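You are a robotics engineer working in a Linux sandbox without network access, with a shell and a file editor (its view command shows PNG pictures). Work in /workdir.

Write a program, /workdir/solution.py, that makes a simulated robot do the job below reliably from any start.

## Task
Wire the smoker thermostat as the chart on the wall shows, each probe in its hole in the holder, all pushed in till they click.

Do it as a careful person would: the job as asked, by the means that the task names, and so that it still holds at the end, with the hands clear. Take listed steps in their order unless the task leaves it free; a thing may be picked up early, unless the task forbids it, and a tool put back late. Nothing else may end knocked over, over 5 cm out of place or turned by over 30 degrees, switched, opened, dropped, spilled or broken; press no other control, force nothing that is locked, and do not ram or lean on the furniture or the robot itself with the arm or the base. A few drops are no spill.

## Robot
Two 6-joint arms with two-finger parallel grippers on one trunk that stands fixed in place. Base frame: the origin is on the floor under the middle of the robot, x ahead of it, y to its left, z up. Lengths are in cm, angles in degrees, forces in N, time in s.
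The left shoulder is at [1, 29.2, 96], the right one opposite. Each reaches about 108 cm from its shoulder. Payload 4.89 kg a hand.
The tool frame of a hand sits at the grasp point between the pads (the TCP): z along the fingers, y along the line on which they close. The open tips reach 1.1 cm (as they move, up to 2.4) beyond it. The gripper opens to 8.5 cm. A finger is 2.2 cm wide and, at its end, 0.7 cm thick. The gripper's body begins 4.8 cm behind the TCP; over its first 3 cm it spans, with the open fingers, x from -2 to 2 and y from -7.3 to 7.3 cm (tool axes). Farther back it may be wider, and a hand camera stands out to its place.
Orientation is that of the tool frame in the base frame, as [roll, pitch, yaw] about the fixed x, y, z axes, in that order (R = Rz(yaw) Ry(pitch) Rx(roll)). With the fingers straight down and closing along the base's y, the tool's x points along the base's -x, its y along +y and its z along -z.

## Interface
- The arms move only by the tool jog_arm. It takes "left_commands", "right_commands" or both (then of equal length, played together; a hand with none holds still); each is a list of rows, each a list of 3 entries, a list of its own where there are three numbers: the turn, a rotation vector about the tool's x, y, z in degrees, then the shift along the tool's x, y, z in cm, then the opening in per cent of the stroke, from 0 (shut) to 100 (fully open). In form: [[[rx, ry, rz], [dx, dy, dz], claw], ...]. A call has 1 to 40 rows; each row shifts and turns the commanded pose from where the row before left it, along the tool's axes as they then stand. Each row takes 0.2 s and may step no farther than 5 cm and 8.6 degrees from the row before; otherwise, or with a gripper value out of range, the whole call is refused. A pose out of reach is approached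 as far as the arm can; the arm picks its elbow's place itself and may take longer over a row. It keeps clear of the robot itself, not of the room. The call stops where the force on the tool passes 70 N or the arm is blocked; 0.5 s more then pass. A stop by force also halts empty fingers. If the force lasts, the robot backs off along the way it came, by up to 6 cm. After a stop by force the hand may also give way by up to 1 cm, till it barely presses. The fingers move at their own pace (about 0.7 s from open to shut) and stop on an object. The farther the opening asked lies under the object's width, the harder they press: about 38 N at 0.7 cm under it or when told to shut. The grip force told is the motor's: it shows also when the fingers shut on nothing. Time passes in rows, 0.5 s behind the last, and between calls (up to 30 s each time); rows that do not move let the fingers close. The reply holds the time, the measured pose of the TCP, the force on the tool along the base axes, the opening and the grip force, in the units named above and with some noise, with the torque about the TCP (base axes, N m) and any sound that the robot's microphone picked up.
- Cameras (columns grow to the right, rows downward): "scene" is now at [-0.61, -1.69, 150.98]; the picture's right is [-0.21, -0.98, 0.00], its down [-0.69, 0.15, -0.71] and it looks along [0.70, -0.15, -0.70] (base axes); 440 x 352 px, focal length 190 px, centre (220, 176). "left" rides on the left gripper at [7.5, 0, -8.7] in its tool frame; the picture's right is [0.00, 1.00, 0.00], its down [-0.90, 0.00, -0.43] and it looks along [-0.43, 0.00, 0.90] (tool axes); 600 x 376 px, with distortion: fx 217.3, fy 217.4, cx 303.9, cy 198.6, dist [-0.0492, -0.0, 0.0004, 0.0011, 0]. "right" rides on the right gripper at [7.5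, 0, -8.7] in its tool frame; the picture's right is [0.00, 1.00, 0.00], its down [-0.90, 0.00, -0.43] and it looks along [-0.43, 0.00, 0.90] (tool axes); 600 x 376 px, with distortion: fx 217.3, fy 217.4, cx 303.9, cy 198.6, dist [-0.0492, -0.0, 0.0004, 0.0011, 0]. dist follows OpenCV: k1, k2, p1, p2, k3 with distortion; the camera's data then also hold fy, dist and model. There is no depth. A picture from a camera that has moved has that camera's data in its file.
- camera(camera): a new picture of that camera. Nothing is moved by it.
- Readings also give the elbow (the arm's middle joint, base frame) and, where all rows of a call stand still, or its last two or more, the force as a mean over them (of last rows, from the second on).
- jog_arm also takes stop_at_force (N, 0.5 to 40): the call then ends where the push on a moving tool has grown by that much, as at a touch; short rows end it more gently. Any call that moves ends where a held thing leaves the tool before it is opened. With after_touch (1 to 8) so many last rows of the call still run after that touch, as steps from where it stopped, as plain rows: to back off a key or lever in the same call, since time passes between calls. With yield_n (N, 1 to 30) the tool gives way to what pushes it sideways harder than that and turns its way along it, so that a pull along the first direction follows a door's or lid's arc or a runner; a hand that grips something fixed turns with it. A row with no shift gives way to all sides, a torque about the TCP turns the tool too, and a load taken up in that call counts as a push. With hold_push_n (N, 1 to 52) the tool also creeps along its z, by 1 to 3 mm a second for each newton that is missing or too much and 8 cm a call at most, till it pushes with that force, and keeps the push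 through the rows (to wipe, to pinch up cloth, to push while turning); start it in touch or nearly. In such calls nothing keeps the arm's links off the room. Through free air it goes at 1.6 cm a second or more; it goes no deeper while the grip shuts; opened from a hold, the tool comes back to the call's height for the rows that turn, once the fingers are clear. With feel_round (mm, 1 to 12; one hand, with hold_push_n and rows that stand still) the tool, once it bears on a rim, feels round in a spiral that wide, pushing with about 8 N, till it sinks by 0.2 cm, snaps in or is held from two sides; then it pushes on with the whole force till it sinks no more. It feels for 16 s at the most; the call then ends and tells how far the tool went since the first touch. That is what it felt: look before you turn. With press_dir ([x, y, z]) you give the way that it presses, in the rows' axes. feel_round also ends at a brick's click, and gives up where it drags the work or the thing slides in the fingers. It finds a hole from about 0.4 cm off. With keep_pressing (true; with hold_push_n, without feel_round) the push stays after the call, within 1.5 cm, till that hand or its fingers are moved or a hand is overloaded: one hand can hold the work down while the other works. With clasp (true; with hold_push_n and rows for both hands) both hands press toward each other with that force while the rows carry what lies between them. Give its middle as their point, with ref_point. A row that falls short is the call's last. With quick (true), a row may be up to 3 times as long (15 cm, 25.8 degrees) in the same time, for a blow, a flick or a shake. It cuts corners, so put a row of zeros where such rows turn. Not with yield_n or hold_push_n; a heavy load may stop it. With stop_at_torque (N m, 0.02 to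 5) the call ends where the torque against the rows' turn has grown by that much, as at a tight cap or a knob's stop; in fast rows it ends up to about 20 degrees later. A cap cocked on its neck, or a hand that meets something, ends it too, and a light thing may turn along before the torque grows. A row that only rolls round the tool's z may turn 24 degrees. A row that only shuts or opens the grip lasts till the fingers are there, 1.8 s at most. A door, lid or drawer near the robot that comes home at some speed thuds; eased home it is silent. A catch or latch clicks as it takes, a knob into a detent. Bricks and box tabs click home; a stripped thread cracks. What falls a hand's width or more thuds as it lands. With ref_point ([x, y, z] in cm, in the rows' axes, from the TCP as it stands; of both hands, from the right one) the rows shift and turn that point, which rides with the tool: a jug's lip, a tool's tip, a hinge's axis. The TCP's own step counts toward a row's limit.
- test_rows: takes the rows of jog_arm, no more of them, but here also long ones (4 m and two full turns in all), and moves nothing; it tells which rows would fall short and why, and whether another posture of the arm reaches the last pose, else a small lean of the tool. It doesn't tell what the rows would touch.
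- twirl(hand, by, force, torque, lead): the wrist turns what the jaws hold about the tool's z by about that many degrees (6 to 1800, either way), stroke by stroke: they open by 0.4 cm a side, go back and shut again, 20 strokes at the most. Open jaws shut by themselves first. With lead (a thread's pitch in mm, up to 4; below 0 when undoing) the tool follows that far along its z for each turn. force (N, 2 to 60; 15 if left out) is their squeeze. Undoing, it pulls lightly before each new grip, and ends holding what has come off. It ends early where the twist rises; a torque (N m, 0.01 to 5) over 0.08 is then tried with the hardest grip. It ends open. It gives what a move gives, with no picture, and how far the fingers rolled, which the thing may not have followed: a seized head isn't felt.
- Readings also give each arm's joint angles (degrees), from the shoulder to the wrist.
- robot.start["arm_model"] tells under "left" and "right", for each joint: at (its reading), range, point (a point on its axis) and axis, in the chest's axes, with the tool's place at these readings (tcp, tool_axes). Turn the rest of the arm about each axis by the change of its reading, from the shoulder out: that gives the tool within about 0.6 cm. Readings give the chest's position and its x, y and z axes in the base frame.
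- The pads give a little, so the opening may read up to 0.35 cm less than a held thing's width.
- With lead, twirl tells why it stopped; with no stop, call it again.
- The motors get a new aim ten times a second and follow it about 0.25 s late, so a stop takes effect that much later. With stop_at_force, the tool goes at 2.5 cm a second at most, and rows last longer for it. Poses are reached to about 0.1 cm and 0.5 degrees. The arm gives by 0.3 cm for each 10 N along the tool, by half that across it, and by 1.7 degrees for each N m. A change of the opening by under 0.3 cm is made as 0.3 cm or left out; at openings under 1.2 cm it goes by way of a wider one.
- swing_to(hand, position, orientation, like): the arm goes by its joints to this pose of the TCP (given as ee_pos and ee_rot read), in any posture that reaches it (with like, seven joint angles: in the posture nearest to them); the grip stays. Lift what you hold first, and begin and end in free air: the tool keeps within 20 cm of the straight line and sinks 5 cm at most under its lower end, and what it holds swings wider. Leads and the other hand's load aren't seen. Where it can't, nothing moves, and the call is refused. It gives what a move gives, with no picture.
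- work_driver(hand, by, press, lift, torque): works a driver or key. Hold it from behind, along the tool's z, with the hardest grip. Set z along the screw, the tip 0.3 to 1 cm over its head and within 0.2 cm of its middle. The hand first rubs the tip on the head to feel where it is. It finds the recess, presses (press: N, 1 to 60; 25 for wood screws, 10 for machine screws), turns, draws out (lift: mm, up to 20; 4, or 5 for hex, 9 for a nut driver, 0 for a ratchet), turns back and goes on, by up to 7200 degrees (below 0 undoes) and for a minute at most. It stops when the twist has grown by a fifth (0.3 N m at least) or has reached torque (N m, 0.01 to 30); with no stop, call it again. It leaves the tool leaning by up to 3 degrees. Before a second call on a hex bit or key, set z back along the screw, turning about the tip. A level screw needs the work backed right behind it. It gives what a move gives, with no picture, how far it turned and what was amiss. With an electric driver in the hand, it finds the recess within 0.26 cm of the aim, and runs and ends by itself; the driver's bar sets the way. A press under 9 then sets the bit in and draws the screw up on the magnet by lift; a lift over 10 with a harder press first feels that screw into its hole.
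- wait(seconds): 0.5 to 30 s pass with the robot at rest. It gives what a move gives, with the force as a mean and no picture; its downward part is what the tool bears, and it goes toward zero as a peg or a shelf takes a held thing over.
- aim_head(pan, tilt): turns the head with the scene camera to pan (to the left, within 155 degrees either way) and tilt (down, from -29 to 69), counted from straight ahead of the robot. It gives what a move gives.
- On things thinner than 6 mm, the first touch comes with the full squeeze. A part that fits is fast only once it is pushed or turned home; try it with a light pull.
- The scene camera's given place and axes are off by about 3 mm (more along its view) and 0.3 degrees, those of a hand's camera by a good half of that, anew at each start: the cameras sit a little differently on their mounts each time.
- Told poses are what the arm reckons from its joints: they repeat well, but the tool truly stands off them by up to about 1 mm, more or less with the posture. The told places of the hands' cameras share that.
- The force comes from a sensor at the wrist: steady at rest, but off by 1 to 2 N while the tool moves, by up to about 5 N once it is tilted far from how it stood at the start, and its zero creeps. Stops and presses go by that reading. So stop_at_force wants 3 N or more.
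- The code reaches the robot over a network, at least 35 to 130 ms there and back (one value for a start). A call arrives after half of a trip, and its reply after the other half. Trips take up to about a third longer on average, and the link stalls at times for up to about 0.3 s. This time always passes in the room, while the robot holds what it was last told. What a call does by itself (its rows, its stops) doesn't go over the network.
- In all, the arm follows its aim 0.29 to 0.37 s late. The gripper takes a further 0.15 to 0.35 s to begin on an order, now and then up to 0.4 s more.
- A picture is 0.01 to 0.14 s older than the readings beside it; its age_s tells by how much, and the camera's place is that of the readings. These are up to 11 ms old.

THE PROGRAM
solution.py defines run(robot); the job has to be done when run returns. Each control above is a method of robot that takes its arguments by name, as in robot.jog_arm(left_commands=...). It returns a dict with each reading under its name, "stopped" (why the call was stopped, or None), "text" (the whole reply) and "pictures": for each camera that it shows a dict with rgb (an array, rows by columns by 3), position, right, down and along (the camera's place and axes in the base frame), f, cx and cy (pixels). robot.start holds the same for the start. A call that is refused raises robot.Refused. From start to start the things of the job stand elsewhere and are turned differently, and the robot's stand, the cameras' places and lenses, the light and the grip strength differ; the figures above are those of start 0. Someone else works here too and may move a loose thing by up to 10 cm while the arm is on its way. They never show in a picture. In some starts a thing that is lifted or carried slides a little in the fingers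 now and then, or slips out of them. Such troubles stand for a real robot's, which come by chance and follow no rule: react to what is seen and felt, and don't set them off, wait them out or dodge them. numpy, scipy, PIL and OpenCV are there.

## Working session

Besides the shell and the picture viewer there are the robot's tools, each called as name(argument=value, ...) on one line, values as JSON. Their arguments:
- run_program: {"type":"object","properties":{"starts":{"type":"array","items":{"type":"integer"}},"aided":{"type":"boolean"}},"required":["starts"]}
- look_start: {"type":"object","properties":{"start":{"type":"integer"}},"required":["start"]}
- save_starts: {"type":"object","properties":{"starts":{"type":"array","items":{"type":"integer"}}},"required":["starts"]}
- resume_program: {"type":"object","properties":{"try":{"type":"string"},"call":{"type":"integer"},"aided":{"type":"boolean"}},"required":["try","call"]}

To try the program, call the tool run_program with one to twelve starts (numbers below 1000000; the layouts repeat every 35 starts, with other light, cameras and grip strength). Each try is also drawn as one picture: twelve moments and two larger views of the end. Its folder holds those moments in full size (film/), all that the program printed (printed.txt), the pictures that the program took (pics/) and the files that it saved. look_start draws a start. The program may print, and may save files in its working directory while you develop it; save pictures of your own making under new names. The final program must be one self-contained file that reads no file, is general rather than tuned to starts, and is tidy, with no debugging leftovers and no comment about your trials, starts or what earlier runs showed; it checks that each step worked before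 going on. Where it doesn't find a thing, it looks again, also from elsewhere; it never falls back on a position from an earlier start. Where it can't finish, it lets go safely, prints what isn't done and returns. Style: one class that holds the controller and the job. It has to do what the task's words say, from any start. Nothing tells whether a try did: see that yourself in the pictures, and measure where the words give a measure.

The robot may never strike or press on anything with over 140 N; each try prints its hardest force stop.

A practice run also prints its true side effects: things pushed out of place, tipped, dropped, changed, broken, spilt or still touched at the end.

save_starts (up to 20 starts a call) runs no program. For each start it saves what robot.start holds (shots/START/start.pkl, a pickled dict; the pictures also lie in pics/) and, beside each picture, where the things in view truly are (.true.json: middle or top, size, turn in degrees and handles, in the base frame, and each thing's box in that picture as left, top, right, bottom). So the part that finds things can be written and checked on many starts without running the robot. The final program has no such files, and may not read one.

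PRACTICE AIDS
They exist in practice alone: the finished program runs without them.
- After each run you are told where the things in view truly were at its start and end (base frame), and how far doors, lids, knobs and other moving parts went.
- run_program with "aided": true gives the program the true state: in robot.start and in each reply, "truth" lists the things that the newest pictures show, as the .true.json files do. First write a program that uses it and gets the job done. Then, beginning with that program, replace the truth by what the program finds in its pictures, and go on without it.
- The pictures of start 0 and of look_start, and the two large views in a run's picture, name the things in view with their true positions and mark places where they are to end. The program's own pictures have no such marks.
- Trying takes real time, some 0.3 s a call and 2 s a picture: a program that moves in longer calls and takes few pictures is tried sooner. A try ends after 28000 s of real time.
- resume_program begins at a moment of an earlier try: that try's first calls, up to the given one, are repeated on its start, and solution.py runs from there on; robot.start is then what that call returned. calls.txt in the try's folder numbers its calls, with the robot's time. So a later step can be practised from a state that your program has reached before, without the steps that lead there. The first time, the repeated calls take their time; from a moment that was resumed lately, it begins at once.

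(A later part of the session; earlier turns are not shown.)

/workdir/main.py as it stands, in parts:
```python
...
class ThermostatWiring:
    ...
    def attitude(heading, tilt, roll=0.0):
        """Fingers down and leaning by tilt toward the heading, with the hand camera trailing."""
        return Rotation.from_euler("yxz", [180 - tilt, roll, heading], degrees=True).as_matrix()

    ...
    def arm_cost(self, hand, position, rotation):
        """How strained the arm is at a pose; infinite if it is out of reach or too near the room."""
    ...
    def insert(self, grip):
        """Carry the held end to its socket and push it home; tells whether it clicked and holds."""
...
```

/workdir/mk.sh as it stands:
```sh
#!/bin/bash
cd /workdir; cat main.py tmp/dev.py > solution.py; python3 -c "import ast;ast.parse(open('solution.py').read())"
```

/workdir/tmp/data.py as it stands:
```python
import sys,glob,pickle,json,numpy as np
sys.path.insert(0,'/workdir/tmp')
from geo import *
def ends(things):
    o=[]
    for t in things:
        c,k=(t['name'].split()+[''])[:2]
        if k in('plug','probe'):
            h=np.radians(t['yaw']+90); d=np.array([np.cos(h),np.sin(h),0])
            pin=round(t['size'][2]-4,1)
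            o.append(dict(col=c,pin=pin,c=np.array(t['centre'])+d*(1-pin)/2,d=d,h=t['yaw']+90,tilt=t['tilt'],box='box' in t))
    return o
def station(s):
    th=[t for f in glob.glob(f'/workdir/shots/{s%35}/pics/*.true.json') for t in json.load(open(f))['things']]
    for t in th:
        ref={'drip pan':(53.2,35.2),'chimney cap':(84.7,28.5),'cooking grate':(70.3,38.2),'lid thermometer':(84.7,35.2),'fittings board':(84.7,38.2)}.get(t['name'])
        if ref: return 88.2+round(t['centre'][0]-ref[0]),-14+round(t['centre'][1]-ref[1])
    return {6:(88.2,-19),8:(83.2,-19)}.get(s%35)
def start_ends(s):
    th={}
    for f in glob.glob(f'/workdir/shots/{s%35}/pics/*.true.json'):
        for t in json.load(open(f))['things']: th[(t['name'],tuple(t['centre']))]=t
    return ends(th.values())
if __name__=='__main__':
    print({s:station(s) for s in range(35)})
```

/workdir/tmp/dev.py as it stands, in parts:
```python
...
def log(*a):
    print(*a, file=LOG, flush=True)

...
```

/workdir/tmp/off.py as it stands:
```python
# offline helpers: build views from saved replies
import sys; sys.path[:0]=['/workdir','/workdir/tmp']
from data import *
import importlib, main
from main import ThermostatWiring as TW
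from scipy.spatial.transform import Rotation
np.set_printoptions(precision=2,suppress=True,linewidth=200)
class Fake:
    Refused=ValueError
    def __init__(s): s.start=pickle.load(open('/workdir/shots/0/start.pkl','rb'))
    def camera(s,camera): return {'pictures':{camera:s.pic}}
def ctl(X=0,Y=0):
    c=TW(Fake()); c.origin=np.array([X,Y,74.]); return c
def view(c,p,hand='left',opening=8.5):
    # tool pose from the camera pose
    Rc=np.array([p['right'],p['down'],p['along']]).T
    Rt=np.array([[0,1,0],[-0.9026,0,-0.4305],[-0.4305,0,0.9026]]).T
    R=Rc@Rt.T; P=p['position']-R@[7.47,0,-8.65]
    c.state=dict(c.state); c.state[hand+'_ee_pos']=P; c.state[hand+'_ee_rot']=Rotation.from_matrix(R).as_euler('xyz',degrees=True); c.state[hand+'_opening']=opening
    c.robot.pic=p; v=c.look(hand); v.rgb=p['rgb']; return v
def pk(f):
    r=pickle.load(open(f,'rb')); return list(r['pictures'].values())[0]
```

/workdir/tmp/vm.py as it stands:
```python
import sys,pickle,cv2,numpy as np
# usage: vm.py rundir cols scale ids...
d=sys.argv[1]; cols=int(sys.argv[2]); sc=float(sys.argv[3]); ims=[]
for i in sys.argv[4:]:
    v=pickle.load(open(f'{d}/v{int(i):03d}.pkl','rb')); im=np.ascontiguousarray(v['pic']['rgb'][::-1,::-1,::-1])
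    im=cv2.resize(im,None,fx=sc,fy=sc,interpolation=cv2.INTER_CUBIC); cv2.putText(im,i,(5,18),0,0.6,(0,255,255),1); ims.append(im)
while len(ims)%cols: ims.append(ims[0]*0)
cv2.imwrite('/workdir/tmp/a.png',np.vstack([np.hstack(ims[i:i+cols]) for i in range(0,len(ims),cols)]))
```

View /workdir/tmp/a.png

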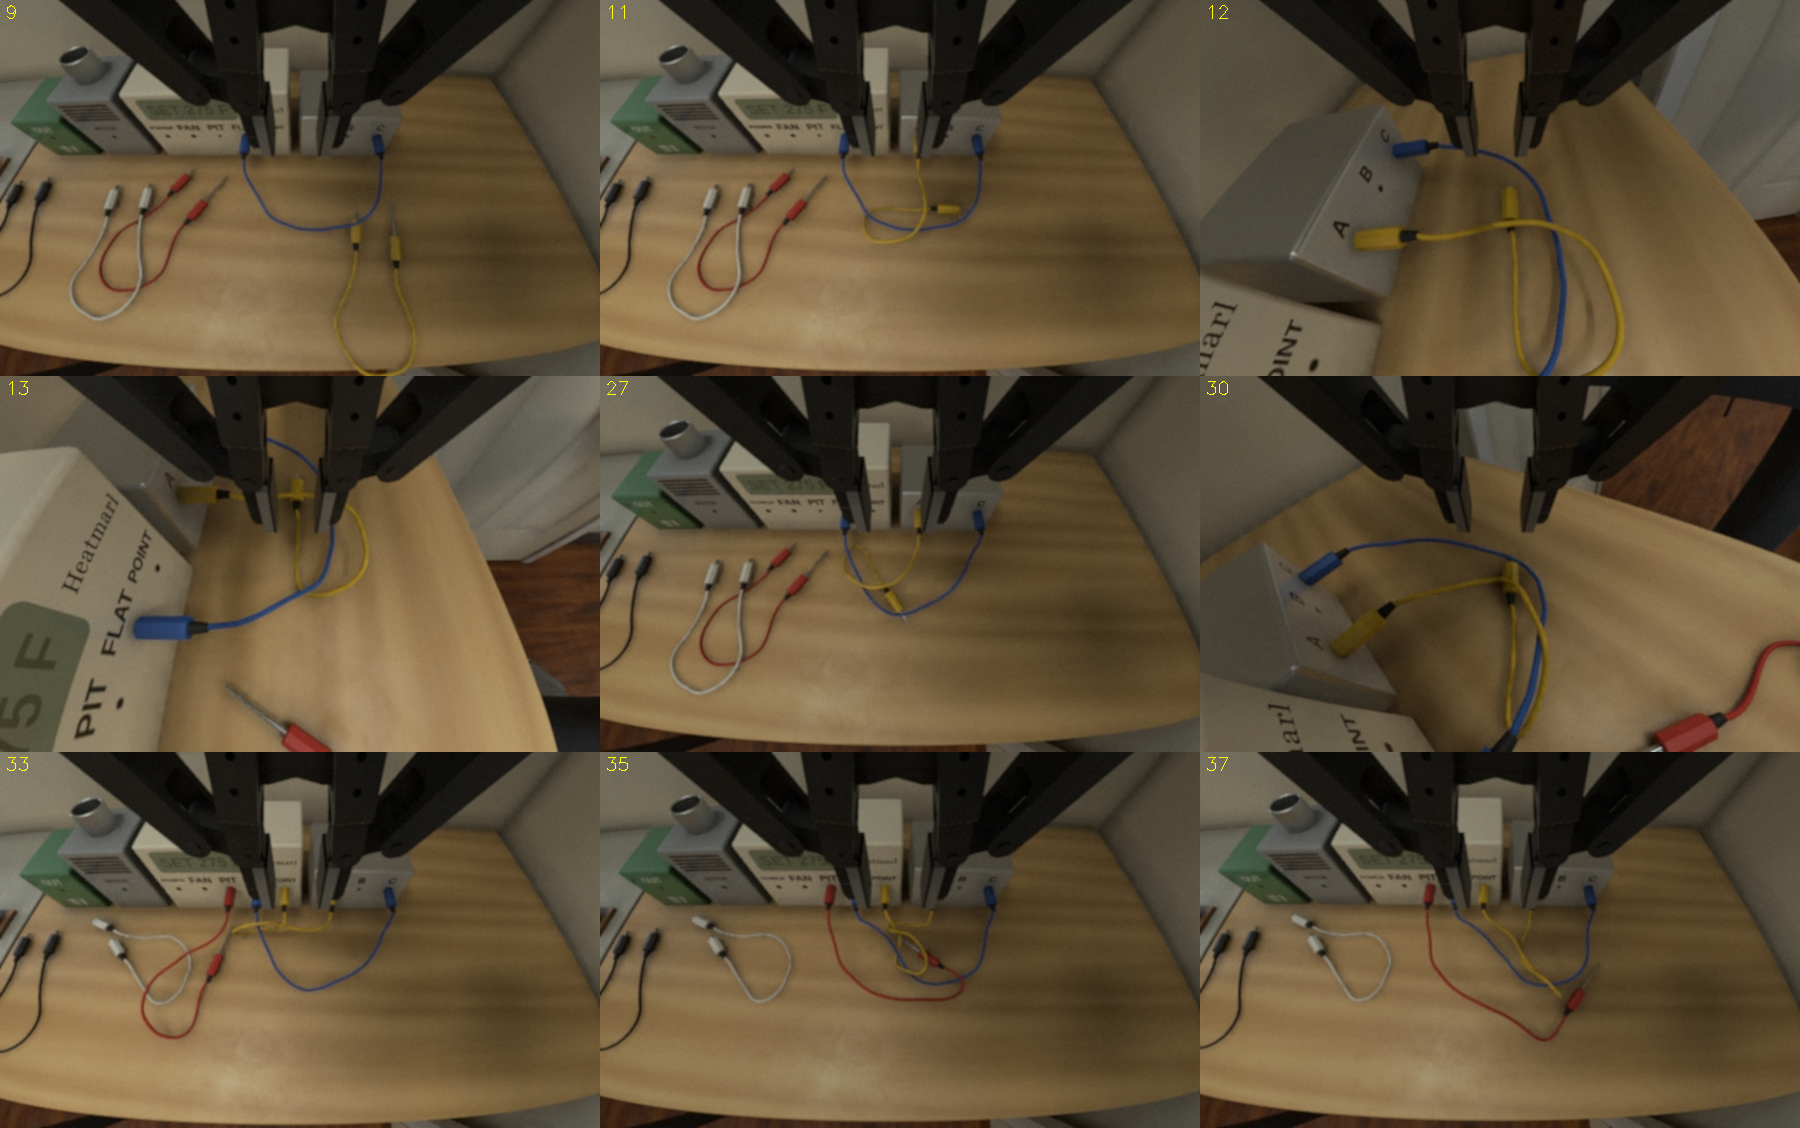

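```bash
cd /workdir; for n in 29 49 218 302 331; do awk "/> insert #$n /{f=1} f{print} /< insert/{if(f)exit}" runs/009_start11/log.txt | cut -c1-150; done; awk '/> search #340/{f=1} /> wire #382/{f=0} f' runs/009_start11/log.txt | grep -v '^   \.' | cut -c1-170
```

```text
> insert #29 grip[right blue->HOLDER C at [-12.62 -13.21   0.68] h-23 skew0 t15 flip0 behind0.0 op3.0 direct1 cost0.9]
   . #30 t56 r n3 g10.0 p[-13.16 -12.97  10.04] h-23 F[ 0.5 -0.2 -1.3] op1.40  
   . #31 t61 r n6 g10.0 p[ -9.69 -22.64  10.06] h-0 F[-0.8  0.1 -0.7] op1.40  
   . #32 t63 r n2 g10.0 p[ -8.21 -22.56   7.13] h-0 F[-0.8  0.4 -0.2] op1.40  
   . #33 t67 r n16 g9.0 p[ -5.86 -22.53   7.08] h0 F[-0.9  3.6 -0.2] op1.40  
   . #34 t69 r n8 g10.0 p[ -4.75 -22.5    7.06] h0 F[ 2.1  3.1 -1.4] op1.40 STOP stopped in row 6 (right hand): the force on the tool changed 
   . #35 t75 r n24 g30.0 p[ -2.09 -22.48   7.05] h0 F[-25.6   5.1   4.3] op1.40  snap
   . #36 t78 r n11 g4.0 p[ -2.1  -22.48   7.02] h0 F[-8.8  5.7  0.6] op1.40  
< push_home #36 True
< insert #36 True
> insert #49 grip[right blue->FLAT at [ -8.53 -10.27   0.68] h46 skew0 t15 flip0 behind0.0 op3.0 direct1 cost0.6]
   . #50 t104 r n1 g10.0 p[ -8.91 -10.63   4.22] h46 F[ 0.2 -0.3 -1.2] op1.40  
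   . #51 t106 r n1 g10.0 p[-11.34 -10.61   4.23] h46 F[0.3 0.5 0. ] op1.40  
   . #52 t109 r n2 g10.0 p[-11.37 -10.65  10.01] h46 F[-0.2  0.7 -0.7] op1.40  
   . #53 t113 r n12 g10.0 p[-6.1  -3.93 10.04] h0 F[-0.8 -0.5  0.2] op1.40  
   . #54 t115 r n2 g10.0 p[-4.51 -3.98  7.07] h0 F[-0.1  0.8  0.5] op1.40  
   . #55 t119 r n15 g9.0 p[-2.71 -3.86  7.03] h0 F[-1.   1.  -0.7] op1.40 STOP stopped in row 15 (right hand): the force on the tool change 
   . #56 t122 r n11 g30.0 p[-1.99 -3.84  6.97] h-0 F[-28.5  -0.4   4.1] op1.40  snap
   . #57 t125 r n10 g4.0 p[-2.02 -3.84  6.93] h0 F[-13.8   0.8   1.6] op1.40  
< push_home #57 True
< insert #57 True
> insert #218 grip[right red->PIT at [-5.61  6.31  0.68] h-33 skew0 t15 flip0 behind0.0 op3.0 direct1 cost0.6]
   . #219 t510 r n1 g10.0 p[-6.12  6.58  4.22] h-33 F[-0.1  0.4 -1.2] op1.40  
   . #220 t513 r n2 g10.0 p[-11.44   6.64   4.23] h-33 F[ 0.  -0.1 -1.6] op1.40  
   . #221 t516 r n2 g10.0 p[-11.44   6.64  10.04] h-33 F[-0.8  0.7 -1.4] op1.40  
   . #222 t520 r n9 g10.0 p[-6.05 -0.11 10.13] h-0 F[-0.3  1.5 -1.3] op1.40  
   . #223 t522 r n2 g10.0 p[-4.56 -0.1   7.1 ] h-0 F[-0.3  0.  -0.8] op1.40  
   . #224 t526 r n15 g9.0 p[-2.78 -0.02  7.07] h0 F[-0.1  3.  -0.7] op1.40 STOP stopped in row 15 (right hand): the force on the tool change 
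   . #225 t529 r n11 g30.0 p[-1.85 -0.05  7.08] h0 F[-23.    1.2   2.8] op1.40  snap
   . #226 t532 r n11 g4.0 p[-1.88 -0.06  7.05] h0 F[-7.   3.  -0.3] op1.40  
< push_home #226 True
< insert #226 True
> insert #302 grip[right red->HOLDER B at [-15.15 -19.48   0.68] h-39 skew0 t15 flip0 behind0.0 op2.2 direct1 cost1.3]
   . #303 t681 r n3 g10.0 p[-15.6  -19.16  10.05] h-39 F[-0.6  0.7 -1.7] op1.35  
   . #304 t684 r n10 g10.0 p[ -9.66 -18.53  10.07] h-0 F[-0.5  0.5 -1.2] op1.40  
   . #305 t687 r n2 g10.0 p[ -8.13 -18.42   7.  ] h-0 F[-0.8  0.2 -0.3] op1.40  
   . #306 t689 r n16 g9.0 p[ -7.37 -18.43   6.97] h-0 F[-1.3  0.5 -1.4] op1.40 STOP stopped in row 9 (right hand): the force on the tool changed 
   . #307 t690 r n1 g30.0 p[ -8.12 -18.45   6.99] h-0 F[-0.3  0.2 -0.5] op1.40  
   . #308 t691 r n1 g10.0 p[ -8.11 -18.44   7.39] h0 F[-0.6  0.4 -0.7] op1.40  
   . #309 t694 r n16 g9.0 p[ -7.35 -18.43   7.31] h0 F[-1.7  0.5 -1.5] op1.35 STOP stopped in row 9 (right hand): the force on the tool changed 
   . #310 t695 r n1 g30.0 p[ -8.1  -18.43   7.33] h0 F[-0.4  0.8 -1.3] op1.35  
   . #311 t696 r n1 g10.0 p[ -8.14 -18.44   6.79] h0 F[-0.1  0.4 -0.2] op1.35  
   . #312 t698 r n16 g9.0 p[ -7.35 -18.41   6.78] h0 F[-1.7  1.1 -0.8] op1.35 STOP stopped in row 9 (right hand): the force on the tool changed 
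   . #313 t699 r n1 g30.0 p[ -8.13 -18.43   6.77] h-0 F[-0.1 -0.1 -1.9] op1.35  
   . #314 t700 r n1 g10.0 p[ -8.1  -18.23   7.18] h-0 F[-0.7  0.3 -1.8] op1.35  
   . #315 t704 r n16 g9.0 p[ -5.83 -18.24   7.13] h-0 F[-1.3  0.9 -1.3] op1.35  
   . #316 t706 r n7 g10.0 p[ -4.27 -18.23   7.04] h-0 F[ 3.2  1.3 -2.5] op1.35 STOP stopped in row 7 (right hand): the force on the tool changed 
   . #317 t711 r n21 g30.0 p[ -2.25 -18.21   7.06] h-0 F[-28.9   0.    2.2] op1.35  snap
   . #318 t714 r n11 g4.0 p[ -2.26 -18.21   7.02] h-0 F[-13.5   0.5  -1.7] op1.35  
< push_home #318 True
< insert #318 True
> insert #331 grip[right white->BLOWER at [-7.41 16.82  0.68] h46 skew0 t15 flip0 behind0.0 op2.2 direct1 cost0.9]
   . #332 t740 r n1 g10.0 p[-7.82 16.45  4.28] h46 F[-0.1  0.8 -1.6] op1.35  
   . #333 t742 r n2 g10.0 p[-11.39  16.47   4.23] h46 F[ 0.8  0.6 -0.4] op1.35  
   . #334 t746 r n2 g10.0 p[-11.39  16.47  10.05] h46 F[-0.9  0.1 -1.5] op1.35  
   . #335 t749 r n12 g10.0 p[-5.64 15.63 10.09] h0 F[-1.3 -0.3 -1.5] op1.40  
   . #336 t751 r n2 g10.0 p[-4.13 15.62  7.05] h0 F[-1.2  0.3 -0.3] op1.40  
   . #337 t754 r n12 g9.0 p[-2.65 15.73  7.07] h0 F[-8.2  0.7  0.1] op1.40  
   . #338 t757 r n11 g30.0 p[-1.68 15.77  7.08] h0 F[-25.3  -1.4   2. ] op1.40  snap
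   . #339 t760 r n10 g4.0 p[-1.71 15.76  7.05] h0 F[-10.2   0.1  -0.1] op1.40  
< push_home #339 True
< insert #339 True
> search #340 white 1
  look v041 #344 right [-11.97   9.73  20.9 ]
  found end[white [-3.51 20.83  0.68] h56 p0 m0.93 pin0.01] true pin1.0 err[ 0.15 -0.15 -0.02] dh-2 tilt90
< search #344 (view, (end[white [-3.51 20.83  0.68] h56 p0 m0.93 pin0.01]))
< plan #344 grip[right white->FAN at [-8.08 11.44  0.19] h71 skew15 t3 flip0 behind10.5 op3.0 direct0 cost11.6]
  look v042 #348 right [-8.04 11.31  9.55]
  found end[white [-3.36 20.79  0.68] h54 p-0 m0.74 pin0.00] true pin1.0 err[ 0.3  -0.19 -0.02] dh-4 tilt90
< plan #348 grip[right white->FAN at [-9.29 10.13  0.19] h36 skew-20 t3 flip0 behind12.5 op3.0 direct0 cost11.6]
  look v043 #352 right [-9.36 10.06  9.56]
  found nothing white [(array([-1.48, 15.87,  5.  ]), 0.0), (array([-3.66, 20.98,  0.7 ]), 58.0)]
< approach #352 grip[right white->FAN at [-9.29 10.13  0.19] h36 skew-20 t3 flip0 behind12.5 op3.0 direct0 cost11.6]
< pick #356 True
> put_down #356 view grip[right white->FAN at [-9.29 10.13  0.19] h36 skew-20 t3 flip0 behind12.5 op3.0 direct0 cost11.6]
< put_down #362 None
> search #362 white 1
  look v044 #366 right [-12.06   9.84  20.99]
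  found end[white [-8.91 16.63  0.68] h28 p0 m0.84 pin0.01] true pin1.0 err[ 0.16 -0.26 -0.02] dh-2 tilt90
< search #366 (view, (end[white [-8.91 16.63  0.68] h28 p0 m0.84 pin0.01]))
< plan #366 grip[right white->FAN at [-9.13 16.52  0.68] h28 skew0 t15 flip0 behind0.0 op3.0 direct1 cost4.1]
  look v045 #369 right [-9.61 16.29  9.75]
  found end[white [-9.08 16.54  0.68] h31 p0 m0.75 pin0.01] true pin1.0 err[-0.01 -0.36 -0.02] dh1 tilt90
< plan #369 grip[right white->FAN at [-9.08 16.54  0.68] h31 skew0 t15 flip0 behind0.0 op3.0 direct1 cost3.5]
< approach #369 grip[right white->FAN at [-9.08 16.54  0.68] h31 skew0 t15 flip0 behind0.0 op3.0 direct1 cost3.5]
< pick #373 True
> insert #373 grip[right white->FAN at [-9.08 16.54  0.68] h31 skew0 t15 flip0 behind0.0 op3.0 direct1 cost3.5]
< push_home #381 True
< insert #381 True
< wire #382 None
```

```bash
cd /workdir && sed -n '34,40p;56,60p' runs/009_start11/calls.txt | cut -c1-150; cat > solution.py <<'EOF'
import numpy as np
from scipy.spatial.transform import Rotation as Ro
def run(robot):
    st=robot.start
    R=Ro.from_euler('xyz',st['right_ee_rot'],degrees=True).as_matrix()
    z=[0,0,0]
    for i in range(14):
        r=robot.jog_arm(right_commands=[[z,list(R.T@[-0.1,0,0]),0]]+[[z,z,0]]*3)
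        print(np.round(r['right_ee_pos'],2),np.round(r['right_mean force'],1),r.get('heard'))
EOF
```

```text
34 69.2 s jog_arm
35 74.8 s jog_arm
36 77.8 s jog_arm
37 80.1 s jog_arm
38 82.1 s jog_arm
39 83.5 s jog_arm
40 85.2 s jog_arm
56 122.0 s jog_arm
57 124.8 s jog_arm
58 126.6 s jog_arm
59 128.6 s jog_arm
60 130.0 s jog_arm
```

resume_program(try="009_start11", call=36)

```text
start 11: the program ran to its end; ended at 100 s after 14 calls; force stops 0; side effects: th blue b is still touched; picture: runs/010_start11/film.png
truly, at the start (base frame, cm): black lead middle [71.2, 10.8, 74.3]; black plug middle [80.4, 14.4, 74.7], turned -84.0 degrees; black plug middle [81.0, 9.3, 74.7], turned -84.0 degrees; white lead middle [70.3, -6.2, 74.3]; white plug middle [79.7, -3.1, 74.7], turned -87.0 degrees; white plug middle [80.0, -8.2, 74.7], turned -87.0 degrees; red lead middle [73.0, -9.2, 74.3]; red plug middle [82.8, -12.8, 74.7], turned -124.0 degrees; red probe middle [80.1, -17.2, 74.7], turned -123.0 degrees; blue lead middle [68.7, -26.6, 74.3]; blue plug middle [79.0, -27.9, 74.7], turned -111.0 degrees; blue probe middle [77.4, -32.9, 74.7], turned -111.0 degrees; yellow lead middle [65.3, -38.9, 74.3]; yellow plug middle [75.6, -37.8, 74.7], turned -98.0 degrees; yellow probe middle [75.2, -43.0, 74.7], turned -98.0 degrees; drip pan middle [53.2, 30.2, 76.1], turned 0.0 degrees
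truly, at the end (base frame, cm): black lead middle [71.2, 10.8, 74.3]; black plug middle [80.4, 14.4, 74.7], turned -84.0 degrees; black plug middle [81.0, 9.3, 74.7], turned -84.0 degrees; white lead middle [70.3, -6.2, 74.3]; white plug middle [79.7, -3.1, 74.7], turned -87.0 degrees; white plug middle [80.0, -8.2, 74.7], turned -87.0 degrees; red lead middle [73.0, -9.2, 74.3]; red plug middle [82.8, -12.8, 74.7], turned -124.0 degrees; red probe middle [80.1, -17.2, 74.7], turned -123.0 degrees; blue lead middle [74.8, -39.3, 75.9]; blue plug middle [79.7, -28.9, 74.7], turned -44.0 degrees; blue probe middle [87.7, -41.4, 79.0], turned -89.0 degrees; yellow lead middle [65.3, -38.9, 74.3]; yellow plug middle [75.6, -37.9, 74.7], turned -98.0 degrees; yellow probe middle [75.2, -43.0, 74.7], turned -98.0 degrees; drip pan middle [53.2, 30.2, 76.1], turned 0.0 degrees
[ 85.98 -41.54  81.02] [-6.1  5.2  0.4] None
[ 85.98 -41.54  81.02] [-5.6  5.1  0.4] None
[ 85.97 -41.54  81.02] [-2.   4.6  0.1] None
[ 85.96 -41.54  81.02] [ 1.2  4.2 -0.4] None
[ 85.95 -41.55  81.02] [ 4.7  5.8 -1. ] None
[ 85.93 -41.55  80.99] [6.6 5.7 0. ] None
[ 85.88 -41.55  80.99] [ 8.8  5.3 -0.2] None
[ 85.72 -41.58  80.98] [ 9.3  4.9 -0.3] None
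[ 85.62 -41.56  81.  ] [ 8.6  5.1 -0.1] None
[ 85.51 -41.57  81.01] [ 8.4  5.  -0. ] None
[ 85.41 -41.55  80.99] [ 8.2  5.  -0.1] None
[ 85.29 -41.56  81.01] [ 7.9  5.  -0.4] None
[ 85.19 -41.57  81.01] [ 7.6  5.  -0.6] None
[ 85.07 -41.59  81.01] [ 7.5  5.  -0.8] None
```

resume_program(try="009_start11", call=57)

```text
start 11: the program ran to its end; ended at 147 s after 14 calls; force stops 0; side effects: th blue a is still touched; picture: runs/011_start11/film.png
truly, at the start (base frame, cm): black lead middle [71.2, 10.8, 74.3]; black plug middle [80.4, 14.4, 74.7], turned -84.0 degrees; black plug middle [81.0, 9.3, 74.7], turned -84.0 degrees; white lead middle [70.3, -6.2, 74.3]; white plug middle [79.7, -3.1, 74.7], turned -87.0 degrees; white plug middle [80.0, -8.2, 74.7], turned -87.0 degrees; red lead middle [73.0, -9.2, 74.3]; red plug middle [82.8, -12.8, 74.7], turned -124.0 degrees; red probe middle [80.1, -17.2, 74.7], turned -123.0 degrees; blue lead middle [68.7, -26.6, 74.3]; blue plug middle [79.0, -27.9, 74.7], turned -111.0 degrees; blue probe middle [77.4, -32.9, 74.7], turned -111.0 degrees; yellow lead middle [65.3, -38.9, 74.3]; yellow plug middle [75.6, -37.8, 74.7], turned -98.0 degrees; yellow probe middle [75.2, -43.0, 74.7], turned -98.0 degrees; drip pan middle [53.2, 30.2, 76.1], turned 0.0 degrees
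truly, at the end (base frame, cm): black lead middle [71.2, 10.8, 74.3]; black plug middle [80.4, 14.4, 74.7], turned -84.0 degrees; black plug middle [81.0, 9.3, 74.7], turned -84.0 degrees; white lead middle [70.3, -6.2, 74.3]; white plug middle [79.7, -3.1, 74.7], turned -87.0 degrees; white plug middle [80.0, -8.2, 74.7], turned -87.0 degrees; red lead middle [73.0, -9.2, 74.3]; red plug middle [82.8, -12.8, 74.7], turned -124.0 degrees; red probe middle [80.1, -17.2, 74.7], turned -123.0 degrees; blue lead middle [78.0, -32.7, 76.9]; blue plug middle [85.6, -22.8, 78.9], turned -90.0 degrees; blue probe middle [88.5, -41.4, 79.0], turned -90.0 degrees; yellow lead middle [65.3, -38.9, 74.3]; yellow plug middle [75.6, -37.9, 74.7], turned -98.0 degrees; yellow probe middle [75.2, -43.0, 74.7], turned -98.0 degrees; drip pan middle [53.2, 30.2, 76.1], turned 0.0 degrees
[ 86.   -22.91  80.92] [-10.3   0.6   1.3] None
[ 85.99 -22.92  80.91] [-6.   2.4  0.6] None
[ 85.98 -22.92  80.9 ] [-2.9  2.5  0.2] None
[ 85.98 -22.92  80.9 ] [ 0.2  2.4 -0.3] None
[ 85.97 -22.92  80.89] [ 3.3  2.3 -0.8] None
[ 85.96 -22.92  80.88] [ 6.5  2.2 -1.4] None
[ 85.91 -22.95  80.88] [ 9.1  3.6 -1.9] None
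[ 85.91 -22.95  80.88] [ 9.2  3.9 -2. ] None
[ 85.75 -22.95  80.86] [ 9.4  3.5 -2.1] None
[ 85.61 -22.93  80.86] [ 9.3  3.9 -2.3] None
[ 85.61 -22.93  80.86] [ 9.   3.9 -2.3] None
[ 85.22 -22.94  80.86] [ 2.8  2.4 -0.8] None
[ 85.15 -22.92  80.85] [ 2.9  2.1 -0.8] None
[ 84.89 -22.93  80.85] [-0.2  2.3 -0. ] pop
```

```bash
cd /workdir && ls runs
cp main.py tmp/main_v1.py; ls runs/004_start3/pics | head -60; python3 - <<'EOF'
import sys; sys.path.insert(0,'tmp')
from off import *
for X,Y in ((88.2,-14),(88.2,-24),(78.2,-14)):
    c=ctl(X,Y)
    for hand in ('left','right'):
        print(X,Y,hand,[ (y, round(c.arm_cost(hand,np.array([0.,y,17]),c.attitude(0,0)),1)) for y in range(-32,40,8)])
EOF
```

```text
002_start1
004_start3
005_start3
006_start3
007_start3
008_start0
008_start11
008_start17
008_start2
008_start23
008_start25
008_start28
008_start5
009_start11
010_start11
011_start11
000_left.json
000_left.png
000_right.json
000_right.png
000_scene.json
000_scene.png
002_left.json
002_left.png
004_left.json
004_left.png
007_left.json
007_left.png
009_left.json
009_left.png
012_left.json
012_left.png
013_scene.json
013_scene.png
016_right.json
016_right.png
019_right.json
019_right.png
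021_right.json
021_right.png
023_right.json
023_right.png
025_right.json
025_right.png
029_right.json
029_right.png
030_scene.json
030_scene.png
88.2 -14 left [(-32, inf), (-24, inf), (-16, inf), (-8, inf), (0, inf), (8, inf), (16, inf), (24, np.float64(2.9)), (32, np.float64(1.4))]
88.2 -14 right [(-32, np.float64(1.0)), (-24, 0.0), (-16, np.float64(0.2)), (-8, np.float64(0.8)), (0, np.float64(1.9)), (8, inf), (16, inf), (24, inf), (32, inf)]
88.2 -24 left [(-32, inf), (-24, inf), (-16, inf), (-8, inf), (0, inf), (8, inf), (16, inf), (24, inf), (32, inf)]
88.2 -24 right [(-32, np.float64(0.3)), (-24, 0.0), (-16, 0.0), (-8, np.float64(0.1)), (0, np.float64(0.6)), (8, np.float64(1.6)), (16, np.float64(3.5)), (24, inf), (32, inf)]
78.2 -14 left [(-32, inf), (-24, inf), (-16, inf), (-8, inf), (0, inf), (8, np.float64(1.9)), (16, 0.0), (24, 0.0), (32, 0.0)]
78.2 -14 right [(-32, 0.0), (-24, 0.0), (-16, 0.0), (-8, 0.0), (0, 0.0), (8, 0.0), (16, np.float64(0.8)), (24, np.float64(3.5)), (32, inf)]
```

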